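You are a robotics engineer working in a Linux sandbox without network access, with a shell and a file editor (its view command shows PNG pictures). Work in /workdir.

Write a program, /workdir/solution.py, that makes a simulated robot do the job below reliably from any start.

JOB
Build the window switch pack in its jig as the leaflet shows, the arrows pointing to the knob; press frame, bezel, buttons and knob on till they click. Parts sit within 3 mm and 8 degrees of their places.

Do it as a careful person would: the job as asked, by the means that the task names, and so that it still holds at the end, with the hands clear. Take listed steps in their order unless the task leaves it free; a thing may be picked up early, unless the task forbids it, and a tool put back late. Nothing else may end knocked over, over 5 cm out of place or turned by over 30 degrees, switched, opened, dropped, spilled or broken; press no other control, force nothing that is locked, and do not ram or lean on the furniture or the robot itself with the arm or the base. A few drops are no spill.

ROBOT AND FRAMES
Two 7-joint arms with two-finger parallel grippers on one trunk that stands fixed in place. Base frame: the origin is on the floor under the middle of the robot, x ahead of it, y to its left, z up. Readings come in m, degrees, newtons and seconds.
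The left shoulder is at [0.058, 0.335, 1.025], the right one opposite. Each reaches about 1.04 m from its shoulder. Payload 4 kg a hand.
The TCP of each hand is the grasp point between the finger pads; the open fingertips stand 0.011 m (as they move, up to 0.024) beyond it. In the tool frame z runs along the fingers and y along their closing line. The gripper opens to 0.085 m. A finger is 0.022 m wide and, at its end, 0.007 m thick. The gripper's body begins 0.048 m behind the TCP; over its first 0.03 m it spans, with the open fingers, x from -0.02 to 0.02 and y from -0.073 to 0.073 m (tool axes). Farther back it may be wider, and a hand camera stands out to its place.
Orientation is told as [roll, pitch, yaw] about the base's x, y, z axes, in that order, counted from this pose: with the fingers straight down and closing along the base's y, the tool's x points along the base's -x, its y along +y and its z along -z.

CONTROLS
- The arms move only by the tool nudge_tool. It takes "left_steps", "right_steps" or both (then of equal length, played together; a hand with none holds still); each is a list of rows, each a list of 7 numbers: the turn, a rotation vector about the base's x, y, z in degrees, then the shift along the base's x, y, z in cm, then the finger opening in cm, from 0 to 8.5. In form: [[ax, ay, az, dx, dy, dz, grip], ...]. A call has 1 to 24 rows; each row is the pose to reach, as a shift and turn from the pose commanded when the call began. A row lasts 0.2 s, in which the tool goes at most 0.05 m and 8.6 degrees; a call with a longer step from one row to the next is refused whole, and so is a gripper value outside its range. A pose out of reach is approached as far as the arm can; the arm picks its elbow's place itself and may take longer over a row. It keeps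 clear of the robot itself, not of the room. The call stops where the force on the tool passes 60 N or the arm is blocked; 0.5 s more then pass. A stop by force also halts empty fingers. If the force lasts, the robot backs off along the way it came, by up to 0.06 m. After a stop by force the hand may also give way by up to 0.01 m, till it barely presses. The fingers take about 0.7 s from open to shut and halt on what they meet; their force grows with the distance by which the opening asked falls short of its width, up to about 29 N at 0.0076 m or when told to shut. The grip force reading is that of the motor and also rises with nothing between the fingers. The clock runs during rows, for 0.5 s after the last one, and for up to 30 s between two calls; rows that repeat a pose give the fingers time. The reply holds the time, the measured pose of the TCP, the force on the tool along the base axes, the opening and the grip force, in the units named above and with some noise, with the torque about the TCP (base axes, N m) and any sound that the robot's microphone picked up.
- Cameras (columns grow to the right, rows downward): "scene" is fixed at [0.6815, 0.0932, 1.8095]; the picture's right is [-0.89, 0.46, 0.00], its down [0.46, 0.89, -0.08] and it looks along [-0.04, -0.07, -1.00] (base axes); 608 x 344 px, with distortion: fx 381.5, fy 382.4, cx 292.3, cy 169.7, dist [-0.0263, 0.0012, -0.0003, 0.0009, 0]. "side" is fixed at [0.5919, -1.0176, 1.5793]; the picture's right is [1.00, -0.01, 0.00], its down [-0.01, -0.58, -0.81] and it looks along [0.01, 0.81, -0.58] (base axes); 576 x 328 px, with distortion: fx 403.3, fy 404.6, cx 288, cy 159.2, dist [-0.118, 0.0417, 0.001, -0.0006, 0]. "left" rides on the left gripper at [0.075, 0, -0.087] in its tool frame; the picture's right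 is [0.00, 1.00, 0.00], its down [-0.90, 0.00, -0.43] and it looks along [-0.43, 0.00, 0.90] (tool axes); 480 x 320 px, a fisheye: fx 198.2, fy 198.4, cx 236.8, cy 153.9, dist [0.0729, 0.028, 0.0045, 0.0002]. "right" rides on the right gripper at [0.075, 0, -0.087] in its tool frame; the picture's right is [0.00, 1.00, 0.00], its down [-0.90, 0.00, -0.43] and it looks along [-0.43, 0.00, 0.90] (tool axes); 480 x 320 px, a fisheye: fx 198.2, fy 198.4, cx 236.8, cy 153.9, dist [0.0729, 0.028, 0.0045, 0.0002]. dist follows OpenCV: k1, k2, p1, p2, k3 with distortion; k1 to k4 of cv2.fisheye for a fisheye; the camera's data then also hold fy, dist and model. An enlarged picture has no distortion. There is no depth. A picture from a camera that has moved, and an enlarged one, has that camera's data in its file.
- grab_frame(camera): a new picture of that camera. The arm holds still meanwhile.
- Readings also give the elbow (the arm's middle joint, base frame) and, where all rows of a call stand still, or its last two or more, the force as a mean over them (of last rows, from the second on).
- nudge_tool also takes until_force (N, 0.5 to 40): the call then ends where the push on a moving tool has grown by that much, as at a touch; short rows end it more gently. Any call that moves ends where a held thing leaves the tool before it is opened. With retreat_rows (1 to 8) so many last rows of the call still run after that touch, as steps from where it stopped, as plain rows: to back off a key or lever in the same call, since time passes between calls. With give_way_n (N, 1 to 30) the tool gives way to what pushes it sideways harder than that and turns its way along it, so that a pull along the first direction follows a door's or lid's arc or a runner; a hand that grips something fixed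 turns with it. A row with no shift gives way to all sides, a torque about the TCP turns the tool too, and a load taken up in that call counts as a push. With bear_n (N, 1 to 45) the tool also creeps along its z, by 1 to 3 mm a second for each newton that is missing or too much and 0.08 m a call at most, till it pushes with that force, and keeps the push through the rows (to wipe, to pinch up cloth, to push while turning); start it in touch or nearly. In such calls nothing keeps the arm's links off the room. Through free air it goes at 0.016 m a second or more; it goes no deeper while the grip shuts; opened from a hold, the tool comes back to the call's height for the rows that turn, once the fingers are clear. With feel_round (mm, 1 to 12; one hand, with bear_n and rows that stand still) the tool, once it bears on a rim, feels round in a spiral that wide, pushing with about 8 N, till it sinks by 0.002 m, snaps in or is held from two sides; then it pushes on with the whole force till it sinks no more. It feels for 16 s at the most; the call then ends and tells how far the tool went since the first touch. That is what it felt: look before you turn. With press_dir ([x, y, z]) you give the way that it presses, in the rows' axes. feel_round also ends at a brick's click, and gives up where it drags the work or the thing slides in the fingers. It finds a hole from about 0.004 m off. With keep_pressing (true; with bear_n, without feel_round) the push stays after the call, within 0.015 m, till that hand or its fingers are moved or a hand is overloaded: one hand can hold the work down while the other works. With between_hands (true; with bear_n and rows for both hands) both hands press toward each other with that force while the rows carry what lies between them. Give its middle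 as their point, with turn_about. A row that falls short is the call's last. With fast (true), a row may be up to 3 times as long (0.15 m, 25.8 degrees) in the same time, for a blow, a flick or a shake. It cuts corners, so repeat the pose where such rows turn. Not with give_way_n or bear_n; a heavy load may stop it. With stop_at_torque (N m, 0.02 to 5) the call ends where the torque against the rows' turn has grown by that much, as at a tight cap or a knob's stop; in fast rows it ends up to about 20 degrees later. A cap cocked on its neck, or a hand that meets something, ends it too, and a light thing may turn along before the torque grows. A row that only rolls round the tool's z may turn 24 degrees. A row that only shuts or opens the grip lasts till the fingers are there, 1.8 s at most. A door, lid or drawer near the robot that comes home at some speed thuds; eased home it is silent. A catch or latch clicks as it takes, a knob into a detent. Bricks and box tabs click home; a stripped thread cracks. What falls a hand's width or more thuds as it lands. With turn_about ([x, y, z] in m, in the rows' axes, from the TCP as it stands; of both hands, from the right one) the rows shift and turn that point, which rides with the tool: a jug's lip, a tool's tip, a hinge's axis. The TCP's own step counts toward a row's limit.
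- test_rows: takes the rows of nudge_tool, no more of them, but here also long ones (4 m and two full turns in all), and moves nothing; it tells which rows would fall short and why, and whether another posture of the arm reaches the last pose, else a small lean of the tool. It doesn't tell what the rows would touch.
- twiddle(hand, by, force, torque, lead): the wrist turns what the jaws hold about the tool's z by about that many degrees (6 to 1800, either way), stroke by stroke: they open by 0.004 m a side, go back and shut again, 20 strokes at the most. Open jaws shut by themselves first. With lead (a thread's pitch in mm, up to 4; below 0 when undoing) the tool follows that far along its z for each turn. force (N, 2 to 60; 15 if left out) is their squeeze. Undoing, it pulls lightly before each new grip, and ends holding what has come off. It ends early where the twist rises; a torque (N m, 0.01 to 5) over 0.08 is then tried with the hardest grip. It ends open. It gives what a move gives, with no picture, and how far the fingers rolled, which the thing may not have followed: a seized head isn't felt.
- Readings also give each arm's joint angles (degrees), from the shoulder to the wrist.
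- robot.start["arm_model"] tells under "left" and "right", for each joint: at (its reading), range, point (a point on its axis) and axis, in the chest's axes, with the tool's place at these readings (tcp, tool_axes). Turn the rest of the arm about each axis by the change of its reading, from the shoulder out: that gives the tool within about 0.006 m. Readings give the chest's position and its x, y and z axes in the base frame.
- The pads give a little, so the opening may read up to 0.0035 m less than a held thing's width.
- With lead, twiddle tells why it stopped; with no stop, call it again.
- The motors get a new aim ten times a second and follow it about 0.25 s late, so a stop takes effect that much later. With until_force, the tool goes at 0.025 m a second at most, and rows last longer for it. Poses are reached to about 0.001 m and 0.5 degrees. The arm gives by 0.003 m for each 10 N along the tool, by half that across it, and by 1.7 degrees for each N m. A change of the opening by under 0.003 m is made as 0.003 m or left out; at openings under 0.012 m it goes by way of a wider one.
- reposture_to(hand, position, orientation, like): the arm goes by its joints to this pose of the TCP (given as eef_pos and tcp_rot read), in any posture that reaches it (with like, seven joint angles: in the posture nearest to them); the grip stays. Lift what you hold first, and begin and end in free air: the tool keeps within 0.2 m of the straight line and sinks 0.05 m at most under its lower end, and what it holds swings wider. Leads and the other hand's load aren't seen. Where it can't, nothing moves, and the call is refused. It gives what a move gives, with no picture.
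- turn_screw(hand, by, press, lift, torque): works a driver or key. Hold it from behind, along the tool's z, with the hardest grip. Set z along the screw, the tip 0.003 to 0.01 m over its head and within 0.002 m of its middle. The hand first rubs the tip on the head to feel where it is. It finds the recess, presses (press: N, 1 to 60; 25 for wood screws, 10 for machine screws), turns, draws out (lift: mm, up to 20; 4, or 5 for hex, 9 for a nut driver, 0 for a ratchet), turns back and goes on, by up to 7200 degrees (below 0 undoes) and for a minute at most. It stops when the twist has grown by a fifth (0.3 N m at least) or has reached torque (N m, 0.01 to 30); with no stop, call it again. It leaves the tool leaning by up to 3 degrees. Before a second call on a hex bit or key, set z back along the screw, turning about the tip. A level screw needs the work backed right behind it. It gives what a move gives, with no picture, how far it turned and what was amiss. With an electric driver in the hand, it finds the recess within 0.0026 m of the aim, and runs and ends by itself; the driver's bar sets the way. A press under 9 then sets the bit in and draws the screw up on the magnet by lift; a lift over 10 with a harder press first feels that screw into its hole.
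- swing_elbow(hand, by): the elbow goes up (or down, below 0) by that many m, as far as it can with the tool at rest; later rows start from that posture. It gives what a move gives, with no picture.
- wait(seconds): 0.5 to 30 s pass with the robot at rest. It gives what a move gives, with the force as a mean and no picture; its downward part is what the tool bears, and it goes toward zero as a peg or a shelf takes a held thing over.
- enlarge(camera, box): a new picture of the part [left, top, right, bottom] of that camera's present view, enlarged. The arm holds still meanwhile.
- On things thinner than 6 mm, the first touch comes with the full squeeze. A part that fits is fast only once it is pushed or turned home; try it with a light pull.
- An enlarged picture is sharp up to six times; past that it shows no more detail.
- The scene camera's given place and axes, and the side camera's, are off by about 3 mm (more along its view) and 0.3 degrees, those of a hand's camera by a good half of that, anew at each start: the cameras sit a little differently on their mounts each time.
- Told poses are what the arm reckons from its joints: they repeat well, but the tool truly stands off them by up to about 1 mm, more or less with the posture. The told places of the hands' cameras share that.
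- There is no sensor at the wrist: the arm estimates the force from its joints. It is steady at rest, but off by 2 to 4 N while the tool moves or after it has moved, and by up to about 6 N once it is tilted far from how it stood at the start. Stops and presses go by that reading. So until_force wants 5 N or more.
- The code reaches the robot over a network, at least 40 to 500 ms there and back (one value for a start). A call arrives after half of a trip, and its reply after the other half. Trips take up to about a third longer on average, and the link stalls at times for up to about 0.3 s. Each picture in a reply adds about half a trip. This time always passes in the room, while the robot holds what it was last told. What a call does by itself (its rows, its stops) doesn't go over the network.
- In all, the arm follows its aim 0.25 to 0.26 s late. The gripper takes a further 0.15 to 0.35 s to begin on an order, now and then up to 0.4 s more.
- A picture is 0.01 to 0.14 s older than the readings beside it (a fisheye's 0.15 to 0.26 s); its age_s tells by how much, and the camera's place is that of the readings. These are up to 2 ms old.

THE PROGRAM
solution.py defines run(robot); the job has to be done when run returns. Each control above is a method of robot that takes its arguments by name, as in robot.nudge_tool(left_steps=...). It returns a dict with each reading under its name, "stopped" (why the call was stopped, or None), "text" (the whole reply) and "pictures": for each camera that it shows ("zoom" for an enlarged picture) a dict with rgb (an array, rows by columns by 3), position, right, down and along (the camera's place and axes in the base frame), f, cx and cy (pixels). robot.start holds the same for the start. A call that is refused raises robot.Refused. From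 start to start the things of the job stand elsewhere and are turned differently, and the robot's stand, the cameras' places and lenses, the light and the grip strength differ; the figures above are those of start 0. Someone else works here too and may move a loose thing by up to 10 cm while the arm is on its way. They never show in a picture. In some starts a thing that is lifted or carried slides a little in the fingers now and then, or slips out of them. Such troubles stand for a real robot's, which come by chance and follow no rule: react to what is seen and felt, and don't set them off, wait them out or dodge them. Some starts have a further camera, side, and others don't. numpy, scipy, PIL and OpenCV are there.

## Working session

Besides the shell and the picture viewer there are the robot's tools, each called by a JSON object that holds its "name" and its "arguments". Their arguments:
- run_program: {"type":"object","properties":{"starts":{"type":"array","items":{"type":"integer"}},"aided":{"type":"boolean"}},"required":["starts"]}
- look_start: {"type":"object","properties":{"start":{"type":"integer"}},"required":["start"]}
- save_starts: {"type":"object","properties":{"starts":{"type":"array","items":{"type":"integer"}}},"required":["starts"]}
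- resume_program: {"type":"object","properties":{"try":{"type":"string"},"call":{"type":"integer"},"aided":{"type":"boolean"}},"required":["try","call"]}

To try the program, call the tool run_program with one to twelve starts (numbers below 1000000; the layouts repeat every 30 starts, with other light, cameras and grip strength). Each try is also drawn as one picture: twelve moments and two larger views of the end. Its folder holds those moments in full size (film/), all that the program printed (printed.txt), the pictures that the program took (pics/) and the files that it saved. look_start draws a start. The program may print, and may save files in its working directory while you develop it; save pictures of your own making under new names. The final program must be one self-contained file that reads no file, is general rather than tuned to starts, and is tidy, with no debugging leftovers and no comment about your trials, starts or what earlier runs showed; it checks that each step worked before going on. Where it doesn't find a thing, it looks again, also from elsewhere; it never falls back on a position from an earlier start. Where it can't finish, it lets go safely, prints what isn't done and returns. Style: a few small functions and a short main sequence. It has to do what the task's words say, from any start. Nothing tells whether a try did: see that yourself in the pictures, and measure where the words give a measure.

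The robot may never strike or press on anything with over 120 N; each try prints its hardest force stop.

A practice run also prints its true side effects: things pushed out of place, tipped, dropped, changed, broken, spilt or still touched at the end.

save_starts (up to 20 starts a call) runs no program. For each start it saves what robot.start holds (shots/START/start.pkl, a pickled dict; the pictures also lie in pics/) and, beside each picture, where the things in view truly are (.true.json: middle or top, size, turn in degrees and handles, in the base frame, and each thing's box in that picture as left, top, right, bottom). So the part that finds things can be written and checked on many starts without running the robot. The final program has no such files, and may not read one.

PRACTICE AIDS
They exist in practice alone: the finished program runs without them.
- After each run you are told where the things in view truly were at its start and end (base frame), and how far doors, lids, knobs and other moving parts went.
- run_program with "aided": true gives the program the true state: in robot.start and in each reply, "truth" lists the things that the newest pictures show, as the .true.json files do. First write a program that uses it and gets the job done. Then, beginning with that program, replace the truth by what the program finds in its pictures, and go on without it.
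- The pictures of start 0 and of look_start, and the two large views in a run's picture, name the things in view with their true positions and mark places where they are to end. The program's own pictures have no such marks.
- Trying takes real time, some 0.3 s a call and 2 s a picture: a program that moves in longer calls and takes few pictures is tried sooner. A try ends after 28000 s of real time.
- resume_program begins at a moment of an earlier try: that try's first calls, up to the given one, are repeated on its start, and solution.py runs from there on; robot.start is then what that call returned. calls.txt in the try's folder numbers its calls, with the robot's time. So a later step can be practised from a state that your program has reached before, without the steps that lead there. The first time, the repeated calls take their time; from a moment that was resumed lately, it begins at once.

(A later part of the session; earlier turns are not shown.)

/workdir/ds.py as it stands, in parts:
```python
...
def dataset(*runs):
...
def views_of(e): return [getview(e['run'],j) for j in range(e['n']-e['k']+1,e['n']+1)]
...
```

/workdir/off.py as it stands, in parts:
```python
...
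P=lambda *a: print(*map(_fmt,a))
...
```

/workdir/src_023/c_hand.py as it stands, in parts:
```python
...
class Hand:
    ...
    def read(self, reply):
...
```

```bash
cd /workdir && sed -n 1,300p src/d_job.py
```

```text
# ---------------------------------------------------------------- the leaflet, and how each part is held

@dataclass(eq=False)
class Step:
    shape: Shape
    seat: np.ndarray    # the part's place in the jig's frame
    entry: float        # height over its seat at which it begins to engage
    engaged: float      # height over its seat from which it can be let go
    clicks: bool = False


def seat(x, y, z):
    """From the shell's underside, which lies a little off the jig's middle, to the jig's frame."""
    return pose(x - 5, y, z + 10)


STEPS = [
    Step(SHELL, seat(0, 0, 0), 7, 3),
    Step(BOARD, seat(1, 0, 16), 12, 7.5),
    Step(KEYPAD, seat(-20, 0, 18), 10, 7),
    Step(FRAME, seat(0, 0, 10.5), 20, 4.5, True),
    *[Step(PUSHER, seat(x, y, 24.4), 18.5, 10) for x, y in SWITCHES],
    Step(BEZEL, seat(0, 0, 29.5), 23, 4.5, True),
    *[Step(shape, seat(x, y, 34), 17, 4.5, True) for shape, (x, y) in zip([GREEN, RED] + 4 * [ARROW], SWITCHES)],
    Step(KNOB, seat(56, 0, 42), 10.5, 5, True),
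]


@dataclass(eq=False)
class Grip:
    tool: np.ndarray    # the tool's pose in the part's frame
    width: float
    opening: float
    fits: bool          # whether the part goes into the pack in this grip


def grips(headings, width, low, spare=10, fits=True, x=0):
    """Grips from above, with the fingertips `low` over the part's underside."""
    return [Grip(pose(x, 0, low, heading) @ tips_at(-4, 0, 0, 0, lean, width), width, width + spare, fits)
            for heading in headings for lean in (10, 17, 25, 32, 40, 48)]


def stances(shape):
    """The poses in which a small part rests on one of its sides, each with its extent."""
    for turn in Rotation.create_group("O").as_rotvec(degrees=True):
        extent = abs(pose(turn=turn)[:3, :3]) @ np.ptp(BODIES[shape].hull, axis=0)
        yield pose(z=extent[2] / 2, turn=turn) @ pose(z=-shape.top / 2), extent


def fallen_grips(shape):
    """Grips for a small part on any of its sides; in the one that leans most it can be tipped onto the next."""
    found = []
    for stance, (length, width, height) in stances(shape):
        holds = [(x, max(1.5, height - 15), lean) for x, lean in ((-3, 25), (-2, 32), (-1, 40), (-11, 5), (-19, 5), (-3, 5))]
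        if abs(stance[1, 2]) < 0.5:
            holds.append((length / 2 - 12.5, 1.5, 60))
        found += [Grip(inv(stance) @ tips_at(x, 0, z, 0, lean, width), width, width + 8, False) for x, z, lean in holds]
    return found


CAP_GRIPS = grips([90], 22, 11, 7) + grips([-90], 22, 11, 7, False) + grips([0, 180], 19, 11, 7, False)
GRIPS = {
    SHELL: grips([90, -90], 9.6, 6, x=-1) + grips([0, 180], 46, 8),
    BOARD: grips([0, 180], 43, -4) + grips([90, -90], 17.6, 4, 7, x=44.2),
    KEYPAD: grips([0, 180], 40, -4),
    FRAME: grips([0, 180], 51, 10),
    BEZEL: grips([0, 180], 56, 2) + grips([90, -90], 14, 2, fits=False, x=-1),
    PUSHER: grips([90], 9, 17.5, 9) + fallen_grips(PUSHER),
    KNOB: grips([90], 21.5, 6) + fallen_grips(KNOB),
    **dict.fromkeys([GREEN, RED, ARROW], CAP_GRIPS + fallen_grips(ARROW)),
}


@dataclass(eq=False)
class Part:
    shape: Shape
    at: np.ndarray


@dataclass
class Way:
    """How a hand takes a part."""
    hand: Hand
    part: Part
    grip: Grip
    at: np.ndarray      # the part's pose, or one in which it looks the same
    cost: float


def upright(T):
    return T[2, 2] > 0.8


def alike(shape, T):
    """All the poses in which a thing looks as it does at T."""
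    ends = [T, T @ pose(z=shape.top, turn=(180, 0, 0))] if shape is PUSHER else [T]
    return [end @ pose(yaw=yaw) for end in ends for yaw in range(0, 360, shape.repeat or (30 if upright(end) else 180))]


# ---------------------------------------------------------------- the bench

def picture_of(hand, shape, T, margin=30):
    return hand.look(T, 2 * shape.size + margin, min(2 * shape.size, 60) + margin, shape.top)


def overview(robot):
    """A sharp picture of the whole work area from the scene camera."""
    picture = robot.grab_frame(camera="scene")["pictures"]["scene"]
    x0, x1, y0, y1 = WORK_AREA
    pixels = lens(picture, np.stack(np.meshgrid(range(x0, x1, 10), range(y0, y1, 10), [BENCH_Z]), -1))
    whole = np.array(picture["rgb"].shape[1::-1])
    size, low = whole / 4, pixels.min(0)
    corners = [np.clip(low - 4 + k * (size - 8), 0, whole - size)
               for k in np.unique((pixels - low) // (size - 8), axis=0)]
    return stitch([robot.enlarge(camera="scene", box=[int(n) for n in (*c, *(c + size))])["pictures"]["zoom"]
                   for c in corners])


def search(view, shape, height, count, **options):
    """The best poses of a shape anywhere in the work area, with their support."""
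    x0, x1, y0, y1 = WORK_AREA
    about = pose((x0 + x1) / 2, (y0 + y1) / 2, height)
    found = find(view, shape, about, ((x1 - x0) / 2, (y1 - y0) / 2), count=8 + 5 * count, **options)
    log('search', shape, found[:count + 1], level=2)
    return found


def calibrate(hand, jig):
    """Finds how the hand's camera sits on its mount, from several views of the jig; gives the jig's pose."""
    views = []
    for heading, lean in ((0, 25), (-80, 30), (-35, 50), (0, 10), (35, 45)):
        if hand.face(apply(jig, (0, 0, JIG.top)), heading * hand.sign, lean, 220):
            view = picture_of(hand, JIG, jig, 40)
            for T, _ in find(view, JIG, jig, 25, 6, (3, 3, 3, 0.1, 0.1, 3), 2)[:1]:
                jig = jig if views else T
                views.append(view)
    if len(views) < 3:
        raise Trouble(f"the {hand.side} camera doesn't find the jig")

    def arrange(numbers):
        for view in views:
            view.camera = view.told @ pose(*numbers[:3], turn=numbers[3:6])
        return [(view, JIG, jig @ pose(*numbers[6:])) for view in views]

    numbers = adjust(arrange, (2, 2, 2, 0.25, 0.25, 0.25, 4, 4, 4, 1), (12, 8, 5, 3, 2, 1.5))
    hand.mount = pose(*numbers[:3], turn=numbers[3:6])
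    log('mount', len(views), numbers[:6], jig @ pose(*numbers[6:]))
    return jig @ pose(*numbers[6:])


class Bench:
    """What is known of the jig, the pack in it and the loose parts."""

    def __init__(self, robot):
        self.robot = robot
        self.hands = [Hand(robot, side) for side in ("right", "left")]
        self.hand = self.hands[0]       # the one at work
        self.done, self.loose = [], []
        self.jig = self.view = self.reference = None
        self.held = None                # the part in the hand
        self.floor, self.mount = BENCH_Z, np.eye(4)

    def use(self, hand):
        if hand is not self.hand:
            self.hand.park()
        self.hand = hand
        return hand

    def look_down(self):
        self.hand.park()
        self.view = View(overview(self.robot), self.mount)
        keep(self.view)
        if not self.loose or not any(map(self.missing, GRIPS)):
            self.reference = self.view
        return self.view

    def lookouts(self):
        """Views of the bench: from the scene camera, then piece by piece from the hands."""
        yield self.look_down()
        for y, x in product((-130, -380, 130, 380), (600, 820)):
            hand = self.use(self.hands[y > 0])
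            hand.opening = 85
            if hand.face(np.array([x, y, self.floor]), 0, 30, 330):
                yield hand.look(pose(x, y, self.floor), 300, 300)

    def find_jig(self):
        """Finds the jig, and by it the true places of the cameras."""
        for view in self.lookouts():
            for rough, _ in search(view, JIG, BENCH_Z, 1, freedom=(3, 3, 3, 0.02, 0.02, 5), least=0.6)[:1]:
                self.jig = between(*[calibrate(self.use(hand), rough) for hand in self.hands], 0.5)
                self.floor = self.jig[2, 3]
                if view is self.view:
                    self.mount = inv(view.told) @ self.jig @ inv(rough) @ view.camera
                return
        raise Trouble("the jig is not to be seen")

    def survey(self):
        """Finds the parts where they are laid out."""
        self.look_down()
        for shape in [RACK, *GRIPS]:
            count = max(1, self.missing(shape))
            found = search(self.view, shape, self.floor + shape.rest, count, least=0.6)
            self.loose += [Part(shape, T) for T, _ in found if not self.taken(T)][:count]
        log('survey', [(s, self.missing(s)) for s in GRIPS if self.missing(s)])

    def parts(self, shape):
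        return [part for part in self.loose if part.shape is shape]

    def missing(self, shape):
        return sum(step.shape is shape for step in STEPS if step not in self.done) - len(self.parts(shape))

    def things(self):
        return [Part(JIG, self.jig), *[Part(step.shape, self.jig @ step.seat) for step in self.done], *self.loose]

    def taken(self, T):
        """Whether this place lies within the jig or a part already found."""
        return any(covers(thing, T) for thing in self.things() if thing.shape is not RACK)

    def pack(self):
        """The jig with the parts fitted so far, as one shape."""
        things = [(JIG, pose())] + [(step.shape, step.seat) for step in self.done]
        return Shape("pack", 30, [shape.edges + (*T[:3, 3], 0, 0, 0) for shape, T in things],
                     [solid + T[:3, 3] for shape, T in things for solid in shape.solids])

    def blocks(self, without=None):
        return [b for thing in self.things() if thing is not without for b in placed(thing.shape, thing.at)]

    def gap(self, hand, part, grip, T):
        """The room that this hand has in this grip, if the part lies at T; none if it is out of reach."""
        tool = T @ grip.tool
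        if not hand.reaches(tool, up(tool, 90)):
            return 0
        return room(tool, grip.opening, self.blocks(part), self.floor - 1)

    def ways(self, part, at, fitting=False):
        """The ways in which a hand can get at a part in this pose, easiest first."""
        found = []
        for hand, T, grip in product(self.hands, alike(part.shape, at), GRIPS[part.shape]):
            for lift in (0, 2, 5) if grip.fits or not fitting else ():
                raised = replace(grip, tool=inv(T) @ up(T @ grip.tool, lift))
                gap, tool = self.gap(hand, part, raised, T), T @ raised.tool
                if gap > 1.5:
                    tries = sum(apart(tool, old) < 4 and angle(tool, old) < 5 for old in hand.tried)
                    twist = abs(yaw_of(inv(self.jig) @ T)) if upright(T) else 0
                    cost = hand.strain(tool) + twist / 20 - min(gap, 6) + 2 * lift + 6 * tries
                    found.append(Way(hand, part, raised, T, cost))
                    break
        return sorted(found, key=lambda way: way.cost)

    def direct(self, part, at, step):
        """The ways that lead from this pose straight into the pack."""
        goal = self.jig @ step.seat
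        return [way for way in self.ways(part, at, True)
                if way.hand.reaches(goal @ way.grip.tool, up(goal @ way.grip.tool, 70))]

    def free_spots(self, part):
        """Bare places on the bench's mat that take this part with the fingers round it, nearest first."""
        half = np.array([22, 22]) if part.shape.small else part.shape.solids[0][1, :2]
        grid = np.stack(np.meshgrid(*[np.arange(-h - 20, h + 20, 3) for h in half], [0]), -1).reshape(-1, 3)
        grid = grid[np.all(abs(grid[:, :2]) < half + 8, 1) | (np.linalg.norm(grid, axis=1) < half[1] + 18)]
        pitch, turns = (20, [0]) if part.shape.small else (10, [0, -20, 20])
        spots = [pose(x, y, self.floor, yaw_of(self.jig) + turn)
                 for x, y, turn in product(range(560, 740, pitch), range(-240, 330, pitch), turns)]
        for T in sorted(spots, key=lambda T: apart(T, part.at)):
            if np.mean(self.view.colours(apply(T, grid)) == "blue") > 0.995:
                yield T


def covers(thing, T):
    return np.all(abs(apply(inv(thing.at), T[:3, 3])[:2]) < thing.shape.solids[0][1, :2])


# ---------------------------------------------------------------- parts that have strayed

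def suspects(bench, view, shape):
    """Places where a view may show a missing part, likeliest first."""
    if not shape.small:
        found = [f for height in (0, 12, 24, 36) for f in search(view, shape, bench.floor + height, 1, least=0.35)[:2]]
        return [T for T, _ in sorted(found, key=lambda f: 0.5 * support(bench.reference, shape, f[0]) - f[1])]
    grid = np.moveaxis(np.mgrid[480:890:1.5, -440:440:1.5, :1], 0, -1)[:, :, 0] + (0, 0, bench.floor + 10)
    known = [b for thing in bench.things() if thing.shape.colour == shape.colour for b in placed(thing.shape, thing.at)]
    now, before = (picture.sample(picture.pixels(grid), picture.rgb) for picture in (view, bench.reference))
    seen, hidden = (mask.reshape(grid.shape[:2]) for mask in (view.sees(grid.reshape(-1, 3)), ~view.sees(grid.reshape(-1, 3), known)))
    near, old, explained = (ndimage.uniform_filter(mask * 1.0, 5 if shape is PUSHER else 11)
                            for mask in (patches(now, shape.colour) & seen, patches(before, shape.colour), hidden))
    clutter = ndimage.uniform_filter((colour_of(now) != "blue") * 1.0, 31)
    score = (near > 0.55) * (3 + near - 1.2 * clutter - 1.4 * old - 0.7 * explained)
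    peaks = (score == ndimage.maximum_filter(score, 21)) & (score > 1.8)
    log('suspects', [(p[:2], v) for p, v in sorted(zip(grid[peaks], score[peaks]), key=lambda e: -e[1])[:5]])
    return [pose(*p[:2], bench.floor) for p in grid[peaks][np.argsort(-score[peaks])]]


def examine(bench, shape, rough):
    """The pose of a part that lies near this place in any attitude, seen from three sides; None if it isn't there."""
    hand = bench.use(bench.hands[int(rough[1, 3] > 0)])
    hand.opening = 85
    rough = up(rough, bench.floor - rough[2, 3])
    height = 40 if covers(Part(JIG, bench.jig), rough) else 10
```

```bash
cd /workdir && sed -n 300,600p src/d_job.py
```

```text
    height = 40 if covers(Part(JIG, bench.jig), rough) else 10
    views = list(islice((hand.look(rough, 2 * shape.size + 70, 110, height) for heading in (-90, -20, 50, -55, 15)
                         if hand.face(apply(rough, (0, 0, height)), heading * hand.sign, 55, 250)), 3))
    hand.park()
    if len(views) < 2:
        return None
    for view in views:
        view.blocks += [(T, solid) for T, solid in bench.blocks() if apart(T, rough) < 140]
    if shape.small:
        fits = attitudes(views, shape, rough[:3, 3])
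    else:
        guesses = [len(views) * [up(rough, z) @ pose(turn=turn)] for z in range(0, 50, 8)
                   for turn in ((0, 0, 0), (20, 0, 0), (-20, 0, 0), (0, 10, 0), (0, -10, 0), (0, 0, 180))]
        guesses = [poses for poses, _ in best_fits(views, shape, guesses, (16, 10, 6, 3)) if upright(poses[0])]
        fits = best_fits(views, shape, guesses[:10], (6, 4, 3, 2))
    log('examined', shape, len(views), rough, *([agreed(views, shape, fits[0][0]), fits[0][0][0][2, :3], fits[0][1]] if fits else [rough, [0], 0.0]))
    return tidied(shape, agreed(views, shape, fits[0][0]), bench.floor) if fits and fits[0][1] > (0.68 if shape.small else 0.6) else None


def tidied(shape, T, floor):
    """The pose without the fit's small errors of tilt and height, and with a round part's y level."""
    T = max(alike(shape, T), key=lambda same: round(same[2, 2], 3))
    if not shape.repeat:
        T = T @ pose(yaw=np.degrees(np.arctan2(T[2, 1], T[2, 0])))
    rising = T[2, :3] * (abs(T[2, :3]) == abs(T[2, :3]).max())
    tilt = np.cross(rising, T[2, :3])
    if np.linalg.norm(tilt) * shape.size < 1.5:
        T = nudged(T, (0, 0, 0, *np.degrees(tilt)), shape.top / 2)
    low = apply(T, BODIES[shape].hull if shape.small else [(0, 0, 0)])[:, 2].min() - floor
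    return up(T, -low) if low < 2.5 else T


def hunt(bench, shape):
    """Looks for a part that isn't where it was, and adds it to the loose parts."""
    checked = []
    for view in bench.lookouts():
        fresh = (T for T in suspects(bench, view, shape) if all(apart(T, other) > 15 for other in checked))
        for rough in islice(fresh, 7 if view is bench.view else 1):
            checked.append(rough)
            at = examine(bench, shape, rough)
            if at is not None:
                return bench.loose.append(Part(shape, at))


def landings(bench, ways, spots, sides):
    """Pairs of a way and a pose in which it can set its part down on a spot, on one of these sides; easiest first."""
    for spot in spots:
        pairs = [(way, spot @ side) for way, side in product(ways, sides)]
        for way, T in sorted(pairs, key=lambda pair: pair[0].cost + pair[0].hand.strain(pair[1] @ pair[0].grip.tool)):
            if bench.gap(way.hand, way.part, way.grip, T) > 1.5:
                yield way, T


def stopovers(bench, part, step):
    """The landings that bring a part nearer to going into the pack, the most useful first."""
    shape, ways = part.shape, bench.ways(part, part.at)
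    spots = list(islice(bench.free_spots(part), 10 if shape.small else 400))
    standing = [pose(yaw=yaw) for yaw in range(0, 360, 30 if shape.small else shape.repeat)]
    yield from ((way, T) for way, T in landings(bench, ways, spots, standing) if bench.direct(part, T, step))
    if not upright(part.at) or covers(Part(JIG, bench.jig), part.at):
        yield from landings(bench, ways, spots, standing)
    if shape.small:
        lying = [turn @ stance for turn in standing for stance, _ in stances(shape) if stance[0, 2] > 0.5]
        for way, T in islice(landings(bench, ways, spots, lying), 60):
            if any(landings(bench, bench.ways(part, T), spots[:3], standing)):
                yield way, T
        yield from landings(bench, ways, spots, [turn @ pose(z=shape.top, turn=(180, 0, 0)) for turn in standing])


# ---------------------------------------------------------------- handling

def sight(bench, blocks=()):
    """The jig's pose as the working hand sees it from where it is."""
    pack = bench.pack()
    view = picture_of(bench.hand, pack, bench.jig, 10)
    view.blocks += blocks
    jig, share = fit(view, pack, bench.jig, (3, 3, 2, 0.05, 0.05, 1), (8, 6, 4, 3, 2, 1.5), 40)
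    log('sight', bench.hand.side, inv(bench.jig) @ jig, share)
    if share < 0.5:
        raise Trouble("the pack doesn't look as it should")
    return jig


def locate(hand, shape, about, turn, freedom, least=0.6, reach=12):
    """The part's pose near `about` in a close picture, or None.

    The long parts look much the same one switch further on, so they are sought that far too.
    """
    found = find(picture_of(hand, shape, about, 40), shape, about, reach if shape.small else (50, 25), turn, freedom, 10, least)
    log('locate', shape, hand.side, [(inv(about) @ T, s) for T, s in found[:2]])
    return min(alike(shape, found[0][0]), key=lambda T: angle(about, T)) if found else None


def pick(bench, way):
    """Looks closely at the part and takes it up, unless it has moved; tells whether it did."""
    hand, part, grip, at = bench.use(way.hand), way.part, way.grip, way.at
    hand.opening = grip.opening
    hand.travel(up(at @ grip.tool, 40 if part.shape.small else 70))
    bench.loose.remove(part)
    part.at = at
    if upright(at) and lean_of(at @ grip.tool) > 0:
        at = part.at = locate(hand, part.shape, at, 180 if part.shape.small else 20, FLAT)
        if at is None:
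            raise Trouble(f"the {part.shape.name} is no longer where it was")
        if apart(way.at, at) > 6 or angle(way.at, at) > 8:
            bench.loose.append(part)
            return False
    goal = at @ grip.tool
    hand.tried.append(goal)
    hand.go(up(goal, 24))
    hand.move(goal, 4, until_force=8)
    log('down', goal, lean_of(goal), hand.at[:3, 3] - goal[:3, 3], hand.stretch(goal), hand.force)
    if hand.at[2, 3] > goal[2, 3] + 2.5:
        raise Trouble(f"the fingers don't get down beside the {part.shape.name}")
    hand.jaws(grip.width - (7 if part.shape is KEYPAD else 9))
    log('grip', grip.width, hand.width, hand.reply[hand.side + '_grasp_force'])
    if part.shape is not KEYPAD and abs(hand.width - grip.width) > 2.5:
        raise Trouble(f"the jaws don't hold the {part.shape.name}")
    hand.load, bench.held = inv(hand.at) @ at, part
    hand.go(up(hand.told, 25), 8)
    return True


def check_load(hand, shape):
    """Measures how the part sits in the fingers now."""
    squeeze = hand.width / 40 if shape is KEYPAD else 1     # the keypad gives in the grip
    seen = replace(shape, edges=shape.edges * (1, squeeze, 1, 1, 1, 1), colour=None, repeat=shape.repeat and 360)
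    about = hand.at @ hand.load
    at = locate(hand, seen, about, 6, (3, 3, 0.5, 0.3, 0.3, 3) if shape.small else LOOSE, 0.5, 6)
    if at is None or apart(at, about) > 8:
        raise Trouble(f"the {shape.name} doesn't sit in the hand as it should")
    hand.load = inv(hand.at) @ at


def let_go(hand, opening):
    hand.jaws(opening)
    hand.load = None
    hand.go(up(hand.told, 30), 10)


def insert(way, step, goal):
    """Carries the part over its seat, lowers it till it bears and lets it go; feels round the seat if need be."""
    hand = way.hand
    for x, y, force in ((0, 0, 7), (0, 0, 12), (-1.3, 0, 10), (1.3, 0, 10), (0, -1.3, 10), (0, 1.3, 10)):
        aim = goal @ pose(x, y)
        hand.travel(up(aim, step.entry + 12) @ inv(hand.load))
        check_load(hand, step.shape)
        hand.go(up(aim, step.entry + 3) @ inv(hand.load))
        hand.move(up(aim, -12) @ inv(hand.load), 2, until_force=force)
        log('put', inv(goal) @ hand.at @ hand.load, hand.force, bool(hand.reply['stopped']))
        if (hand.at @ hand.load)[2, 3] < goal[2, 3] + step.engaged:
            return let_go(hand, way.grip.opening)
    raise Trouble(f"the {step.shape.name} doesn't go in")


def set_down(hand, tool):
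    """Lowers the load toward this pose of the tool till it bears, and lets it go."""
    hand.travel(up(tool, 30))
    hand.go(up(tool, 10))
    hand.move(up(tool, -4), 2, until_force=6)
    log('set down', tool, lean_of(tool), hand.at[:3, 3] - tool[:3, 3], hand.force, hand.width)
    let_go(hand, hand.width + 10)


def shift(bench, part, step):
    """Moves a part that can't go straight into the pack to a free spot, turning it on the way."""
    bench.look_down()
    for way, landing in islice(stopovers(bench, part, step), 1):
        log('shift', way.hand.side, way.at, way.at[2, :3], landing, landing[2, :3])
        if pick(bench, way):
            set_down(way.hand, landing @ way.grip.tool)
            part.at = landing if upright(landing) and upright(way.at) else examine(bench, part.shape, landing)
            if part.at is not None:
                bench.loose.append(part)
        return
    bench.loose.remove(part)
    raise Trouble(f"there is no way to get at the {part.shape.name}")


def bring(bench, step):
    """Fetches the step's part and sets it on its seat."""
    for _ in range(6):
        if bench.missing(step.shape):
            hunt(bench, step.shape)
        parts = bench.parts(step.shape)
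        parts = [part for part in parts if covers(Part(JIG, bench.jig), part.at)] or parts
        if not parts:
            raise Lost(f"the {step.shape.name} is not to be found")
        ways = [way for part in parts for way in bench.direct(part, part.at, step)]
        if not ways:
            shift(bench, parts[0], step)
            continue
        way = min(ways, key=lambda way: way.cost)
        bench.use(way.hand).opening = way.grip.opening
        way.hand.travel(up(bench.jig @ step.seat @ way.grip.tool, 70))
        goal = sight(bench, placed(step.shape, way.at)) @ step.seat
        if pick(bench, way):
            return insert(way, step, goal)
    raise Trouble(f"the {step.shape.name} can't be fetched")


def seated(bench, step):
    """The part's pose if it sits on its seat, else None."""
    shape, about = step.shape, bench.jig @ step.seat
    bench.hand.face(apply(about, (0, -8, shape.top)), yaw_of(about) + 90, 25, 170 if shape.small else 200)
    goal = sight(bench, placed(shape, about)) @ step.seat
    at = locate(bench.hand, shape, goal, 6, (3, 3, 3, 0.1, 0.1, 3) if shape.small else LOOSE)
    if at is not None and apart(at, goal) < 2.2 and -3 < at[2, 3] - goal[2, 3] < 5 and angle(at, goal) < 5:
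        return at
    return None


def press(hand, shape, at):
    """Presses on a part with the shut fingertips till it clicks."""
    touch = at @ tips_at(0, 0, shape.top, 90, 25, 0)
    hand.jaws(0)
    hand.travel(up(touch, 15))
    hand.go(up(touch, 3))
    idle, push = hand.force, np.zeros(3)
    while not hand.clicked and push[2] < 36 and hand.at[2, 3] > touch[2, 3] - 7:
        if hand.move(pose(*0.3 * push[:2], -5) @ hand.told, 2.5):
            break
        push = hand.force - idle
        log('press', inv(at) @ hand.at @ inv(touch) @ at, push, level=2)
    log('pressed', inv(at) @ hand.at @ inv(touch) @ at, push, hand.told[:3, 3] - touch[:3, 3])
    hand.go(up(touch, 15), 8)
    if not hand.clicked:
        raise Trouble(f"the {shape.name} doesn't click")


def back_off(bench):
    """Frees the hand after a mishap: what it still holds goes back to where it came from."""
    hand = bench.hand
    if hand.load is not None:
        set_down(hand, bench.held.at @ inv(hand.load))
        bench.loose.append(bench.held)
    elif hand.told[2, 3] < SAFE_Z:
        let_go(hand, hand.width + 8)


def install(bench, step):
    """Fits one part, starting over after any mishap."""
    for hand in bench.hands:
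        hand.clicked = False
    for attempt in range(10):
        log('==', STEPS.index(step), step.shape)
        try:
            at = None
            if attempt:
                back_off(bench)
                at = seated(bench, step)
            if at is None:
                bring(bench, step)
                at = seated(bench, step)
            if at is None:
                raise Trouble(f"the {step.shape.name} doesn't sit in its place")
            if step.clicks and not any(hand.clicked for hand in bench.hands):
                press(bench.hand, step.shape, at)
            return bench.done.append(step)
        except (Trouble, bench.robot.Refused) as trouble:
            log('TROUBLE', trouble)
            last = trouble
    raise Lost(last)


def run(robot):
    bench = Bench(robot)
    try:
        for hand in bench.hands:
            hand.reposture(hand.home)
        bench.find_jig()
        bench.survey()
        for step in STEPS:
            install(bench, step)
    except (Lost, Trouble, robot.Refused) as reason:
        print(f"Not done: {', '.join(step.shape.name for step in STEPS if step not in bench.done)} ({reason})")
        with suppress(Trouble, robot.Refused):
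            back_off(bench)
    with suppress(Trouble, robot.Refused):
        bench.hand.park()
    log('END', len(bench.done))
    bench.look_down()
```

```bash
cd /workdir && cat ev.sh lg.sh sum.py; ls runs | tail -14; sh lg.sh 024 144 12 22
```

```text
# ev.sh RUN START FROMVIEW N : events only
awk -v a=$3 '{n=substr($1,2)+0; if(n>=a) print}' runs/$1_start$2/log.txt | grep -E "TROUBLE|examined|shift|!|set down| move |END" | sed -e 's/; the commanded.*//' -e 's/-0\.0\([ |>]\)/0\1/g' -e 's/|[-0-9. ]*>/>/g' -e 's/\([0-9][0-9]\)\.[0-9]*/\1/g' -e 's/stopped in row.*hand)://' | head -${4:-30} | cut -c1-150
# lg.sh RUN START FROMVIEW N
awk -v a=$3 '{n=substr($1,2)+0; if(n>=a) print}' runs/$1_start$2/log.txt | sed -e 's/; the commanded.*//' -e 's/-0\.0\([ |>]\)/0\1/g' -e 's/ 0\.0\([ |>]\)/ 0\1/g' | grep -v ' sight ' | head -${4:-30} | cut -c1-190
import sys,glob,re,os
lo,hi=int(sys.argv[1]),int(sys.argv[-1])
for d in sorted(glob.glob('/workdir/runs/*')):
    n=int(os.path.basename(d).split('_')[0])
    if lo<=n<=hi and os.path.exists(d+'/log.txt'):
        L=open(d+'/log.txt').read().split('\n'); step=''
        print('##',os.path.basename(d),[l for l in L if ' END' in l],'snaps',sum('snap' in l for l in L))
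        for l in L:
            if ' == ' in l: step=l.split()[2]
            if 'TROUBLE' in l or ' move ' in l or ('heard' in l and 'snap' not in l) or ' !' in l: print('   ',step,re.sub(r'; the commanded.*|\(\w+ hand\)','',l)[:170])
022_start123
022_start127
023_start13
023_start14
023_start15
023_start16
023_start18
023_start19
023_start20
023_start21
024_start142
024_start143
024_start144
024_start145
#12 survey []
#12 == 0 shell
#14 locate shell left [[<0.1 -0.6 0|0 0 0.1> 0.88]]
#14 down <833.2 201.9 752.6|175.1 -4.5 38.8> 25.00 [0.56 0.26 -1.20] 652.64 [1.70 -0.10 -0.10]
#14 grip 9.60 10.00 32.50
#15 locate shell left [[<-13.0 0.4 0.7|-0.1 -1.5 -0.6> 0.57]]
#15 TROUBLE the shell doesn't sit in the hand as it should
#15 == 0 shell
#15 set down <833.8 202.1 752.2|175.1 -4.6 39.0> 25.10 [-0.20 -0.40 14.60] [0.50 -0.60 0.90] 5.90
#17 locate shell left []
#19 locate shell left [[<0.0 -0.9 0|0.0 0 0.5> 0.95] [<38.1 -0.6 0|0 0 0.4> 0.62]]
#19 down <829.1 202.0 752.4|172.3 -3.7 49.4> 32.00 [-0.06 -0.25 0.23] 615.92 [1.00 -0.20 -0.30]
#19 grip 9.60 10.00 33.20
#20 locate shell left [[<-0.4 0 -0.1|0.4 -0.1 0.1> 0.92] [<37.0 -0.3 2.6|-0.3 0 0.1> 0.55]]
#20 put <0.1 0.4 0.1|0.2 0 0.2> [-1.60 0.30 0.80] True
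#22 locate shell left [[<0.4 0.2 0.2|0.3 -0.1 0> 0.93]]
#22 == 1 circuit board
#24 locate circuit board left [[<0.2 -0.8 0|0.0 0 0.0> 0.95]]
#24 down <724.2 191.3 764.6|173.6 -12.2 38.5> 25.00 [0.11 0.11 -0.17] 547.23 [0.00 0.30 0.40]
#24 grip 17.60 18.10 29.90
#25 locate circuit board left [[<0.3 0.3 1.2|0.1 -0.2 0> 0.94] [<37.8 0.5 3.0|3.5 -1.3 0> 0.62]]
#25 put <0.3 0.6 0.4|0.2 -0.3 0.1> [0.10 0.50 3.40] True
```

```bash
cd /workdir && cat v.py; python3 v.py 024_start144 14 15 17 19; grep -E "^#1[45] " runs/024_start144/log2.txt | cut -c1-170
```

```text
import sys,glob,cv2
from util import *
run=sorted(glob.glob('runs/%s*'%sys.argv[1]))[-1]
ns=[int(a) for a in sys.argv[2:]]
ims=[np.array(Image.open('%s/v%03d.png'%(run,n))) for n in ns]
sheet(ims,min(3,len(ims)) if len(ims)!=4 else 2,'my/d.png',ns)
#14 locate shell left [[<0.1 -0.6 0.0|-0.0 -0.0 0.1> 0.88]]
#14    move left [833.24 201.94 776.60] [0.96 -0.94 0.60] 19.60 {} None
#14    move left [833.24 201.94 752.60] [0.56 0.26 -1.20] 19.60 {'until_force': 8} None
#14 down <833.2 201.9 752.6|175.1 -4.5 38.8> 25.00 [0.56 0.26 -1.20] 652.64 [1.70 -0.10 -0.10]
#14 grip 9.60 10.00 32.50
#14    move left [833.24 201.94 777.60] [-0.14 -0.04 -0.10] 5.90 {} None
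#14    move left [833.21 201.93 845.00] [-0.01 0.17 0.00] 5.90 {} None
#14    move left [709.95 46.25 845.00] [0.45 1.25 -0.20] 5.90 {} None
#14    move left [709.95 46.25 781.29] [0.65 -0.45 -0.09] 5.90 {} None
#15 locate shell left [[<-13.0 0.4 0.7|-0.1 -1.5 -0.6> 0.57]]
#15 TROUBLE the shell doesn't sit in the hand as it should
#15 == 0 shell
#15    move left [710.08 46.16 845.00] [0.32 0.64 -0.60] 5.90 {} None
#15    move left [833.80 202.10 845.00] [-0.30 -0.20 -0.80] 5.90 {} None
#15    move left [833.80 202.10 782.20] [0.30 -0.50 0.10] 5.90 {} None
#15    move left [833.80 202.10 762.20] [0.70 -0.50 4.30] 5.90 {} None
#15    move left [833.80 202.10 748.20] [-0.20 -0.40 18.60] 5.90 {'until_force': 6} stopped in row 4 (left hand): the force on the tool changed by as much as was asked; t
#15 set down <833.8 202.1 752.2|175.1 -4.6 39.0> 25.10 [-0.20 -0.40 14.60] [0.50 -0.60 0.90] 5.90
#15    move left [833.98 201.97 796.80] [-0.88 0.13 0.30] 15.90 {} None
#15    move left [833.80 202.00 845.00] [-0.90 0.00 -0.60] 15.90 {} None
#15    move left [676.55 45.60 845.00] [-0.05 0.40 -0.50] 15.90 {} None
#15    move left [676.55 45.60 834.45] [-0.15 0.30 -0.25] 15.90 {} None
```

View /workdir/my/d.png

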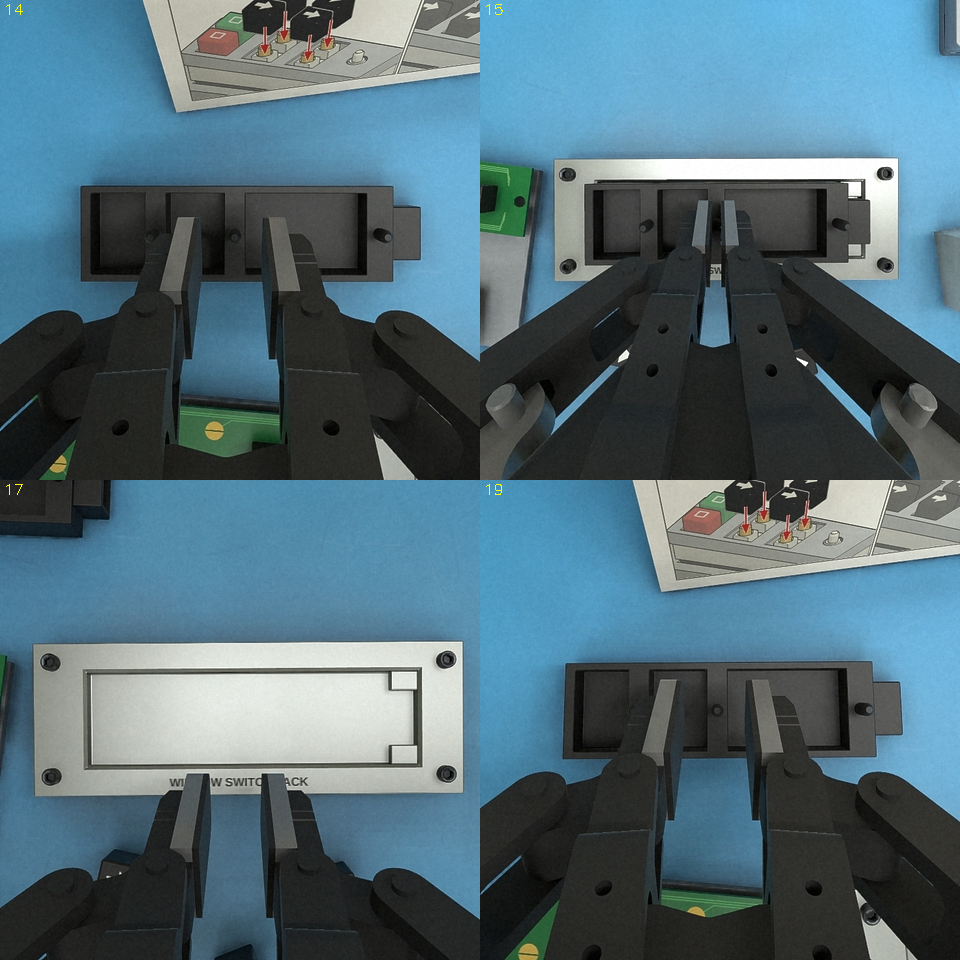

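```bash
cd /workdir && grep -nE "TROUBLE|examined|suspects|shift|==" runs/024_start143/log.txt | sed -e 's/-0\.0\([ |>]\)/0\1/g' -e 's/|[-0-9. ]*>/>/g' -e 's/\([0-9][0-9]\)\.[0-9]*/\1/g' | awk '/green/{f=1} f{print}' | head -24 | cut -c1-170
```

```text
130:#81 == 11 green button
135:#83 TROUBLE DROPPED ON PURPOSE green button
136:#83 == 11 green button
139:#86 suspects [[[717 22] 2.80] [[717 23] 2.80] [[717 25] 2.80] [[717 26] 2.80] [[717 28] 2.80]]
140:#89 examined green button 3 <717 22 719> <699 39 780> [0.01 -1.00 -0.05] 0.62
141:#90 suspects [[[501 -203] 2.27] [[501 -201] 2.27] [[499 -137] 2.12] [[499 -135] 2.12] [[499 -134] 2.12]]
142:#93 examined green button 3 <501 -203 719> <480 -203 735> [0.09 0.99 -0.09] 0.40
143:#94 suspects []
144:#95 suspects [[[493 -440] 2.84] [[493 -438] 2.84] [[493 -437] 2.84] [[493 -435] 2.84] [[493 -434] 2.84]]
145:#98 examined green button 3 <493 -440 719> <477 -437 749> [-1.00 0.01 0.02] 0.60
146:#99 suspects []
147:#100 suspects [[[720 13] 2.86] [[721 13] 2.86] [[723 13] 2.86] [[499 206] 2.11] [[499 208] 2.11]]
148:#103 examined green button 3 <499 206 719> <480 226 739> [-0.01 1.00 -0.08] 0.38
149:#104 suspects [[[691 17] 2.45]]
151:#107 examined green button 3 <691 17 719> <699 27 765> [0.00 -0.04 1.00] 0.75
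162:#112 == 12 red button
167:#114 TROUBLE DROPPED ON PURPOSE red button
168:#114 == 12 red button
171:#117 suspects [[[735 41] 2.84] [[607 -372] 2.29]]
172:#120 examined red button 3 <735 41 719> <714 41 770> [-0.05 0.01 1.00] 0.99
185:#126 == 13 window button
196:#131 == 14 window button
201:#133 TROUBLE DROPPED ON PURPOSE window button
202:#133 == 14 window button
```

```bash
cd /workdir && python3 v.py 024_start143 87 88 89 105 106 107; grep -E "^#(10[7-9]|11[0-2]) " runs/024_start143/log.txt | cut -c1-170
```

```text
#107 reposture left <450.0 449.6 980.0|175.5 -0.1 39.1> [-41.20 4.90 -16.90 121.20 -16.90 32.40 37.20] None
#107 examined green button 3 <691.5 17.5 719.3|0.0 0.0 0.0> <699.4 27.2 765.6|-2.0 1.5 -90.1> [0.00 -0.04 1.00] 0.75
#108 sight left <0.3 -0.1 -0.4|-0.0 0.0 -0.1> 0.65
#109 locate green button left [[<0.1 3.3 -0.0|0.0 -0.0 -0.2> 0.99]]
#109 down <698.8 27.2 803.1|175.7 -0.5 38.9> 25.00 [-0.75 -0.12 -0.23] 599.02 [0.80 -1.20 1.90]
#109 grip 22 22.00 29.90
#110 locate green button left [[<-0.5 -0.4 -0.9|0.1 -0.0 -1.2> 0.95]]
#110 put <-0.2 0.3 4.1|0.2 -0.0 -0.0> [1.30 -2.50 2.20] True
#111 sight left <-0.3 -0.4 1.4|0.0 -0.0 -0.1> 0.76
#112 locate green button left [[<0.8 -0.1 -0.1|-0.0 -0.0 0.7> 0.91]]
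#112 heard left [heard: snap]
#112 pressed <0.1 0.5 -2.6|0.1 0.0 -0.3> [-0.70 1.40 6.70] [0.10 0.38 -7.04]
#112 == 12 red button
```

View /workdir/my/d.png

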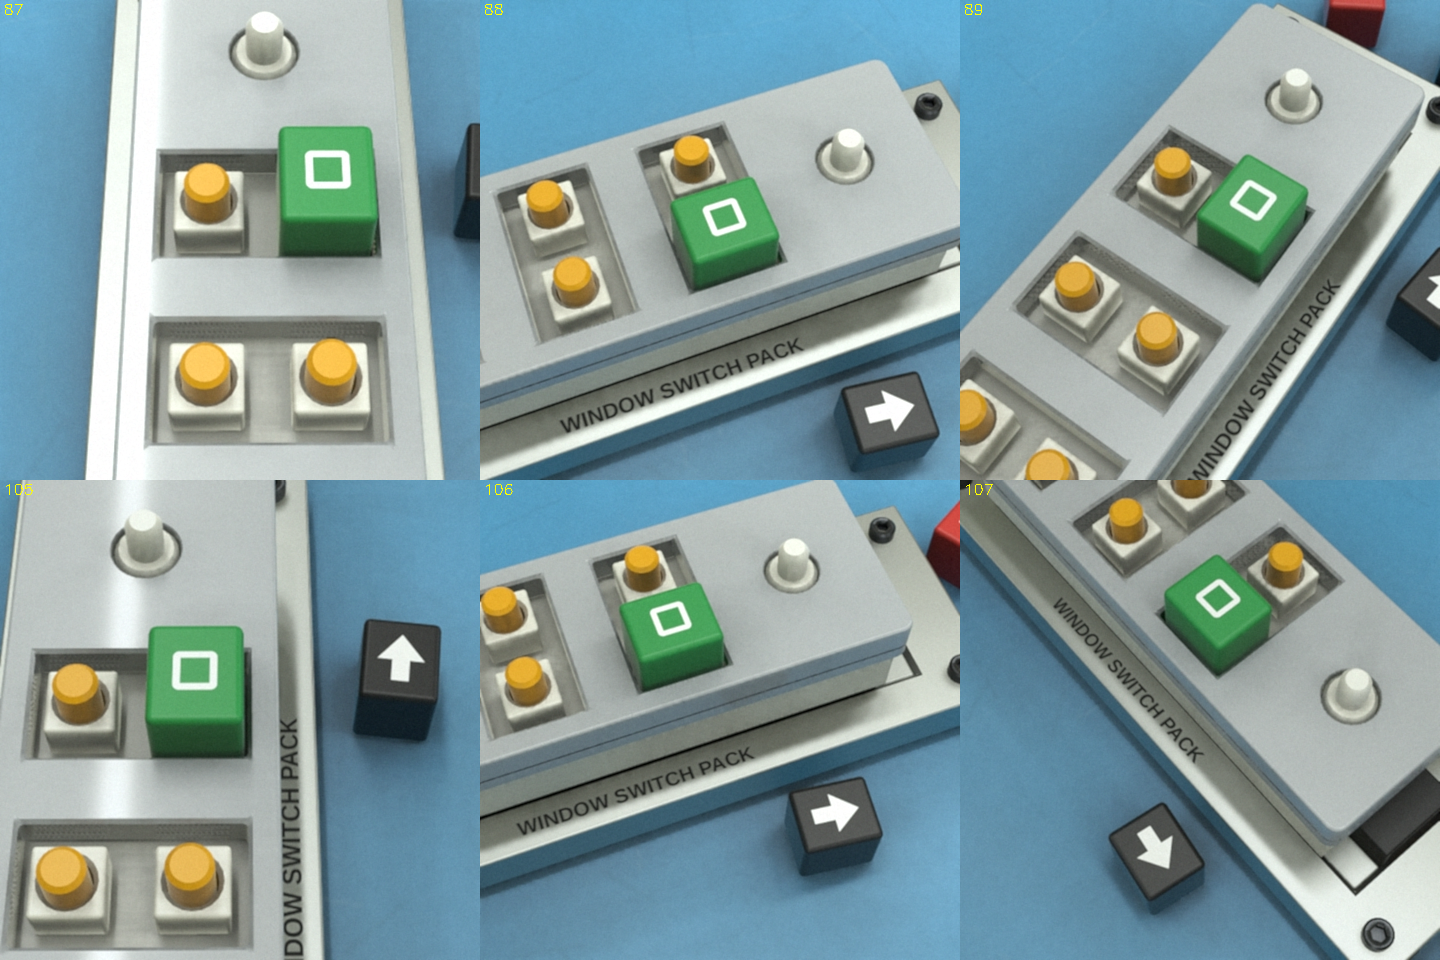

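```bash
cd /workdir && cat off.py | head -40; cat t7.py; cat ds.py
```

```text
import pickle,glob,sys,os
os.chdir('/tmp')
src=''.join(open('/workdir/src/%s.py'%n).read() for n in ('a_model','b_vision','c_hand','d_job','dev'))
exec(src)
os.chdir('/workdir')
from util import sheet
def getview(run,n):
    d=sorted(glob.glob('/workdir/runs/%s*'%run))[-1]
    v=View.__new__(View); v.__dict__.update(pickle.load(open('%s/v%03d.pkl'%(d,n),'rb')))
    v.rgb=np.ascontiguousarray(cv2.imread('%s/v%03d.png'%(d,n))[...,::-1]); v.tone=cv2.GaussianBlur(np.sqrt(255*v.rgb.astype(np.float32)),(0,0),0.7)
    return v
def draw(v,items,k=2):
    im=cv2.resize(v.rgb,None,fx=k,fy=k,interpolation=cv2.INTER_CUBIC)
    for s,T in items:
        for p in v.pixels(apply(T,visible_edges(v,s,T)[:,:3])):
            cv2.circle(im,tuple(int(round(c*16)) for c in ((p+.5)*k-.5)),16,(255,0,255),-1,cv2.LINE_AA,4)
    return im
P=lambda *a: print(*map(_fmt,a))
def crop(v,p,r=60,k=4):
    u=v.pixels(np.array(p,float)); return cv2.warpAffine(v.rgb,np.array([[k,0,k*(r-u[0])],[0,k,k*(r-u[1])]]),(int(2*r*k),)*2,flags=cv2.INTER_CUBIC)
__name__='x'; exec(open('/workdir/t6.py').read())
Q={**pickle.load(open('/tmp/Q0.pkl','rb')),**pickle.load(open('/tmp/Q1.pkl','rb'))}
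print('changed',[(i,'%.2f'%Q[i][1],'%.2f'%R[i][1]) for i in sorted(R) if max(R[i][1],Q[i][1])>.6 and abs(R[i][1]-Q[i][1])>.08])
print('mid',[(i,D[i]['shape'].name[:2],'%.2f'%R[i][1]) for i in sorted(R) if .58<R[i][1]<.8])
for sh in BODIES:
    I=[i for i in R if D[i]['shape'] is sh and R[i][1]>.8]
    low=[apply(R[i][2],BODIES[sh].hull)[:,2].min()-D[i]['rough'][2,3] for i in I]
    tilt=[np.degrees(np.arccos(abs(R[i][2][2,:3]).max())) if sh.repeat else min(abs(np.degrees(np.arcsin(R[i][2][2,2]))),np.degrees(np.arccos(abs(R[i][2][2,2])))) for i in I]
    if I: P(sh,len(I),'low',np.percentile(low,[0,10,50,90,100]),'tilt',np.percentile(tilt,[50,90,100]))
# dataset of examine calls from the logs
import re
SH={s.name:s for s in GRIPS}
def parse(t):
    a=[float(x) for x in re.split('[ |]+',t.strip())]; return pose(*a[:3],turn=a[3:])
def dataset(*runs):
    D=[]
    for r in runs:
        for d in sorted(glob.glob('/workdir/runs/%s*'%r)):
            if not os.path.exists(d+'/log.txt'): continue
            for l in open(d+'/log.txt'):
                m=re.match(r'#(\d+) examined ([a-z ]+) (\d) <(.*?)> <(.*?)> \[.*\] ([\d.]+)',l)
                if m:
                    n,k=int(m[1]),int(m[3])
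                    D.append(dict(run=os.path.basename(d),n=n,k=k,shape=SH[m[2]],rough=parse(m[4]),T=parse(m[5]),share=float(m[6])))
    return D
def views_of(e): return [getview(e['run'],j) for j in range(e['n']-e['k']+1,e['n']+1)]
def overlay(e,T,r=55,k=2):
    out=[]
    TT=T if isinstance(T,list) else [T]*3
    for v,T in zip(views_of(e),TT):
        c=apply(e['rough'],(0,0,10)) if T is None else apply(T,(0,0,e['shape'].top/2))
        u=v.pixels(c); im=crop(v,c,r,k)
        if T is not None:
            for p in v.pixels(apply(T,visible_edges(v,BODIES.get(e['shape'],e['shape']),T)[:,:3])):
                cv2.circle(im,tuple(int(round(x*16)) for x in (p-u+r)*k),10,(255,0,255),-1,cv2.LINE_AA,4)
        out.append(im)
    return out
```

```bash
cd /workdir && cat > t8.py <<'E'
exec(open('/workdir/off.py').read()); exec(open('/workdir/ds.py').read())
D=[e for e in dataset('024') if e['shape'].small]
for e in D: P(e['run'][-3:],e['n'],e['shape'].name[:6],e['rough'][:2,3].round(),e['T'][:3,3].round(),round(e['T'][2,2],2),e['share'])
e=[e for e in D if e['run'].endswith('143') and e['n']==89][0]
vs=views_of(e)
for v in vs: P(len(v.blocks))
E
python3 t8.py | cut -c1-120
```

```text
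142 77 green  [636.00 -32.00] [628.00 -40.00 728.00] -0.00 0.95
142 81 green  [625.00 11.00] [626.00 9.00 729.00] -0.00 0.90
142 85 green  [560.00 -20.00] [561.00 -19.00 719.00] 1.00 0.95
142 98 red bu [606.00 -20.00] [609.00 -22.00 740.00] -1.00 0.95
142 105 red bu [556.00 -392.00] [543.00 -377.00 736.00] 0.05 0.55
142 108 red bu [600.00 -390.00] [590.00 -378.00 726.00] 0.10 0.59
142 111 red bu [556.00 -365.00] [567.00 -378.00 726.00] -0.01 0.54
142 114 red bu [603.00 -12.00] [609.00 -22.00 740.00] -1.00 1.00
142 121 red bu [558.00 -392.00] [555.00 -375.00 734.00] -0.97 0.55
142 124 red bu [600.00 -390.00] [591.00 -377.00 723.00] 0.10 0.56
142 127 red bu [556.00 -365.00] [544.00 -379.00 727.00] 0.06 0.53
142 136 red bu [558.00 -392.00] [555.00 -375.00 734.00] -0.97 0.56
142 139 red bu [600.00 -390.00] [591.00 -378.00 724.00] 0.09 0.58
142 142 red bu [556.00 -365.00] [546.00 -377.00 729.00] 0.05 0.59
142 145 red bu [603.00 -12.00] [609.00 -22.00 740.00] -1.00 0.99
142 152 red bu [558.00 -392.00] [555.00 -375.00 734.00] -0.97 0.55
142 155 red bu [600.00 -390.00] [590.00 -377.00 724.00] 0.10 0.56
142 158 red bu [556.00 -365.00] [545.00 -378.00 728.00] 0.05 0.55
142 161 red bu [603.00 -12.00] [609.00 -22.00 740.00] -1.00 0.99
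142 168 red bu [558.00 -392.00] [544.00 -378.00 726.00] 0.05 0.54
142 171 red bu [600.00 -390.00] [592.00 -379.00 728.00] 0.08 0.55
142 174 red bu [556.00 -365.00] [546.00 -377.00 730.00] 0.04 0.57
142 177 red bu [603.00 -12.00] [609.00 -22.00 740.00] -1.00 0.99
142 184 red bu [558.00 -392.00] [554.00 -388.00 728.00] -0.28 0.60
142 187 red bu [600.00 -390.00] [590.00 -377.00 736.00] 0.09 0.56
142 190 red bu [556.00 -365.00] [555.00 -387.00 736.00] -0.34 0.56
142 193 red bu [603.00 -12.00] [609.00 -22.00 740.00] -1.00 0.99
142 200 red bu [556.00 -392.00] [554.00 -388.00 728.00] -0.28 0.60
142 203 red bu [600.00 -390.00] [592.00 -379.00 728.00] 0.10 0.54
142 206 red bu [556.00 -365.00] [544.00 -379.00 726.00] 0.05 0.54
142 209 red bu [603.00 -12.00] [609.00 -22.00 740.00] -1.00 1.00
143 40 pusher [638.00 226.00] [642.00 208.00 725.00] -0.01 1.00
143 69 pusher [580.00 120.00] [579.00 120.00 747.00] -1.00 0.97
143 89 green  [717.00 22.00] [699.00 40.00 781.00] -0.05 0.62
143 93 green  [501.00 -203.00] [481.00 -204.00 735.00] -0.09 0.40
143 98 green  [494.00 -440.00] [478.00 -438.00 749.00] 0.02 0.60
143 103 green  [500.00 206.00] [480.00 226.00 739.00] -0.08 0.38
143 107 green  [692.00 18.00] [699.00 27.00 766.00] 1.00 0.75
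143 120 red bu [735.00 42.00] [714.00 42.00 770.00] 1.00 0.99
143 143 window [600.00 -77.00] [600.00 -77.00 718.00] 1.00 0.90
143 163 knob [662.00 -23.00] [660.00 -15.00 730.00] 0.00 0.97
143 167 knob [644.00 27.00] [644.00 27.00 731.00] -0.01 0.98
143 171 knob [620.00 -20.00] [620.00 -20.00 719.00] 1.00 0.89
144 113 knob [678.00 -170.00] [681.00 -171.00 719.00] 1.00 0.97
145 40 pusher [670.00 193.00] [666.00 216.00 730.00] -0.01 1.00
145 60 pusher [636.00 174.00] [646.00 157.00 725.00] -0.02 0.97
145 74 pusher [620.00 120.00] [620.00 119.00 747.00] -1.00 1.00
145 83 pusher [600.00 140.00] [601.00 141.00 747.00] -1.00 0.98
145 103 green  [664.00 -92.00] [659.00 -86.00 729.00] -0.01 0.94
145 107 green  [615.00 -71.00] [614.00 -72.00 730.00] 0.01 0.90
145 111 green  [680.00 -120.00] [680.00 -120.00 719.00] 1.00 0.95
145 129 window [603.00 66.00] [601.00 67.00 719.00] 1.00 0.98
145 142 window [651.00 38.00] [655.00 39.00 719.00] 1.00 0.97
145 155 window [562.00 -60.00] [577.00 -61.00 728.00] -0.01 0.88
145 169 window [642.00 -47.00] [645.00 -37.00 728.00] 0.01 0.83
145 173 window [620.00 0.00] [620.00 -0.00 718.00] 1.00 0.87
145 186 knob [750.00 -184.00] [754.00 -181.00 731.00] -0.06 0.83
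145 190 knob [720.00 -220.00] [720.00 -220.00 719.00] 1.00 0.95
7
7
7
```

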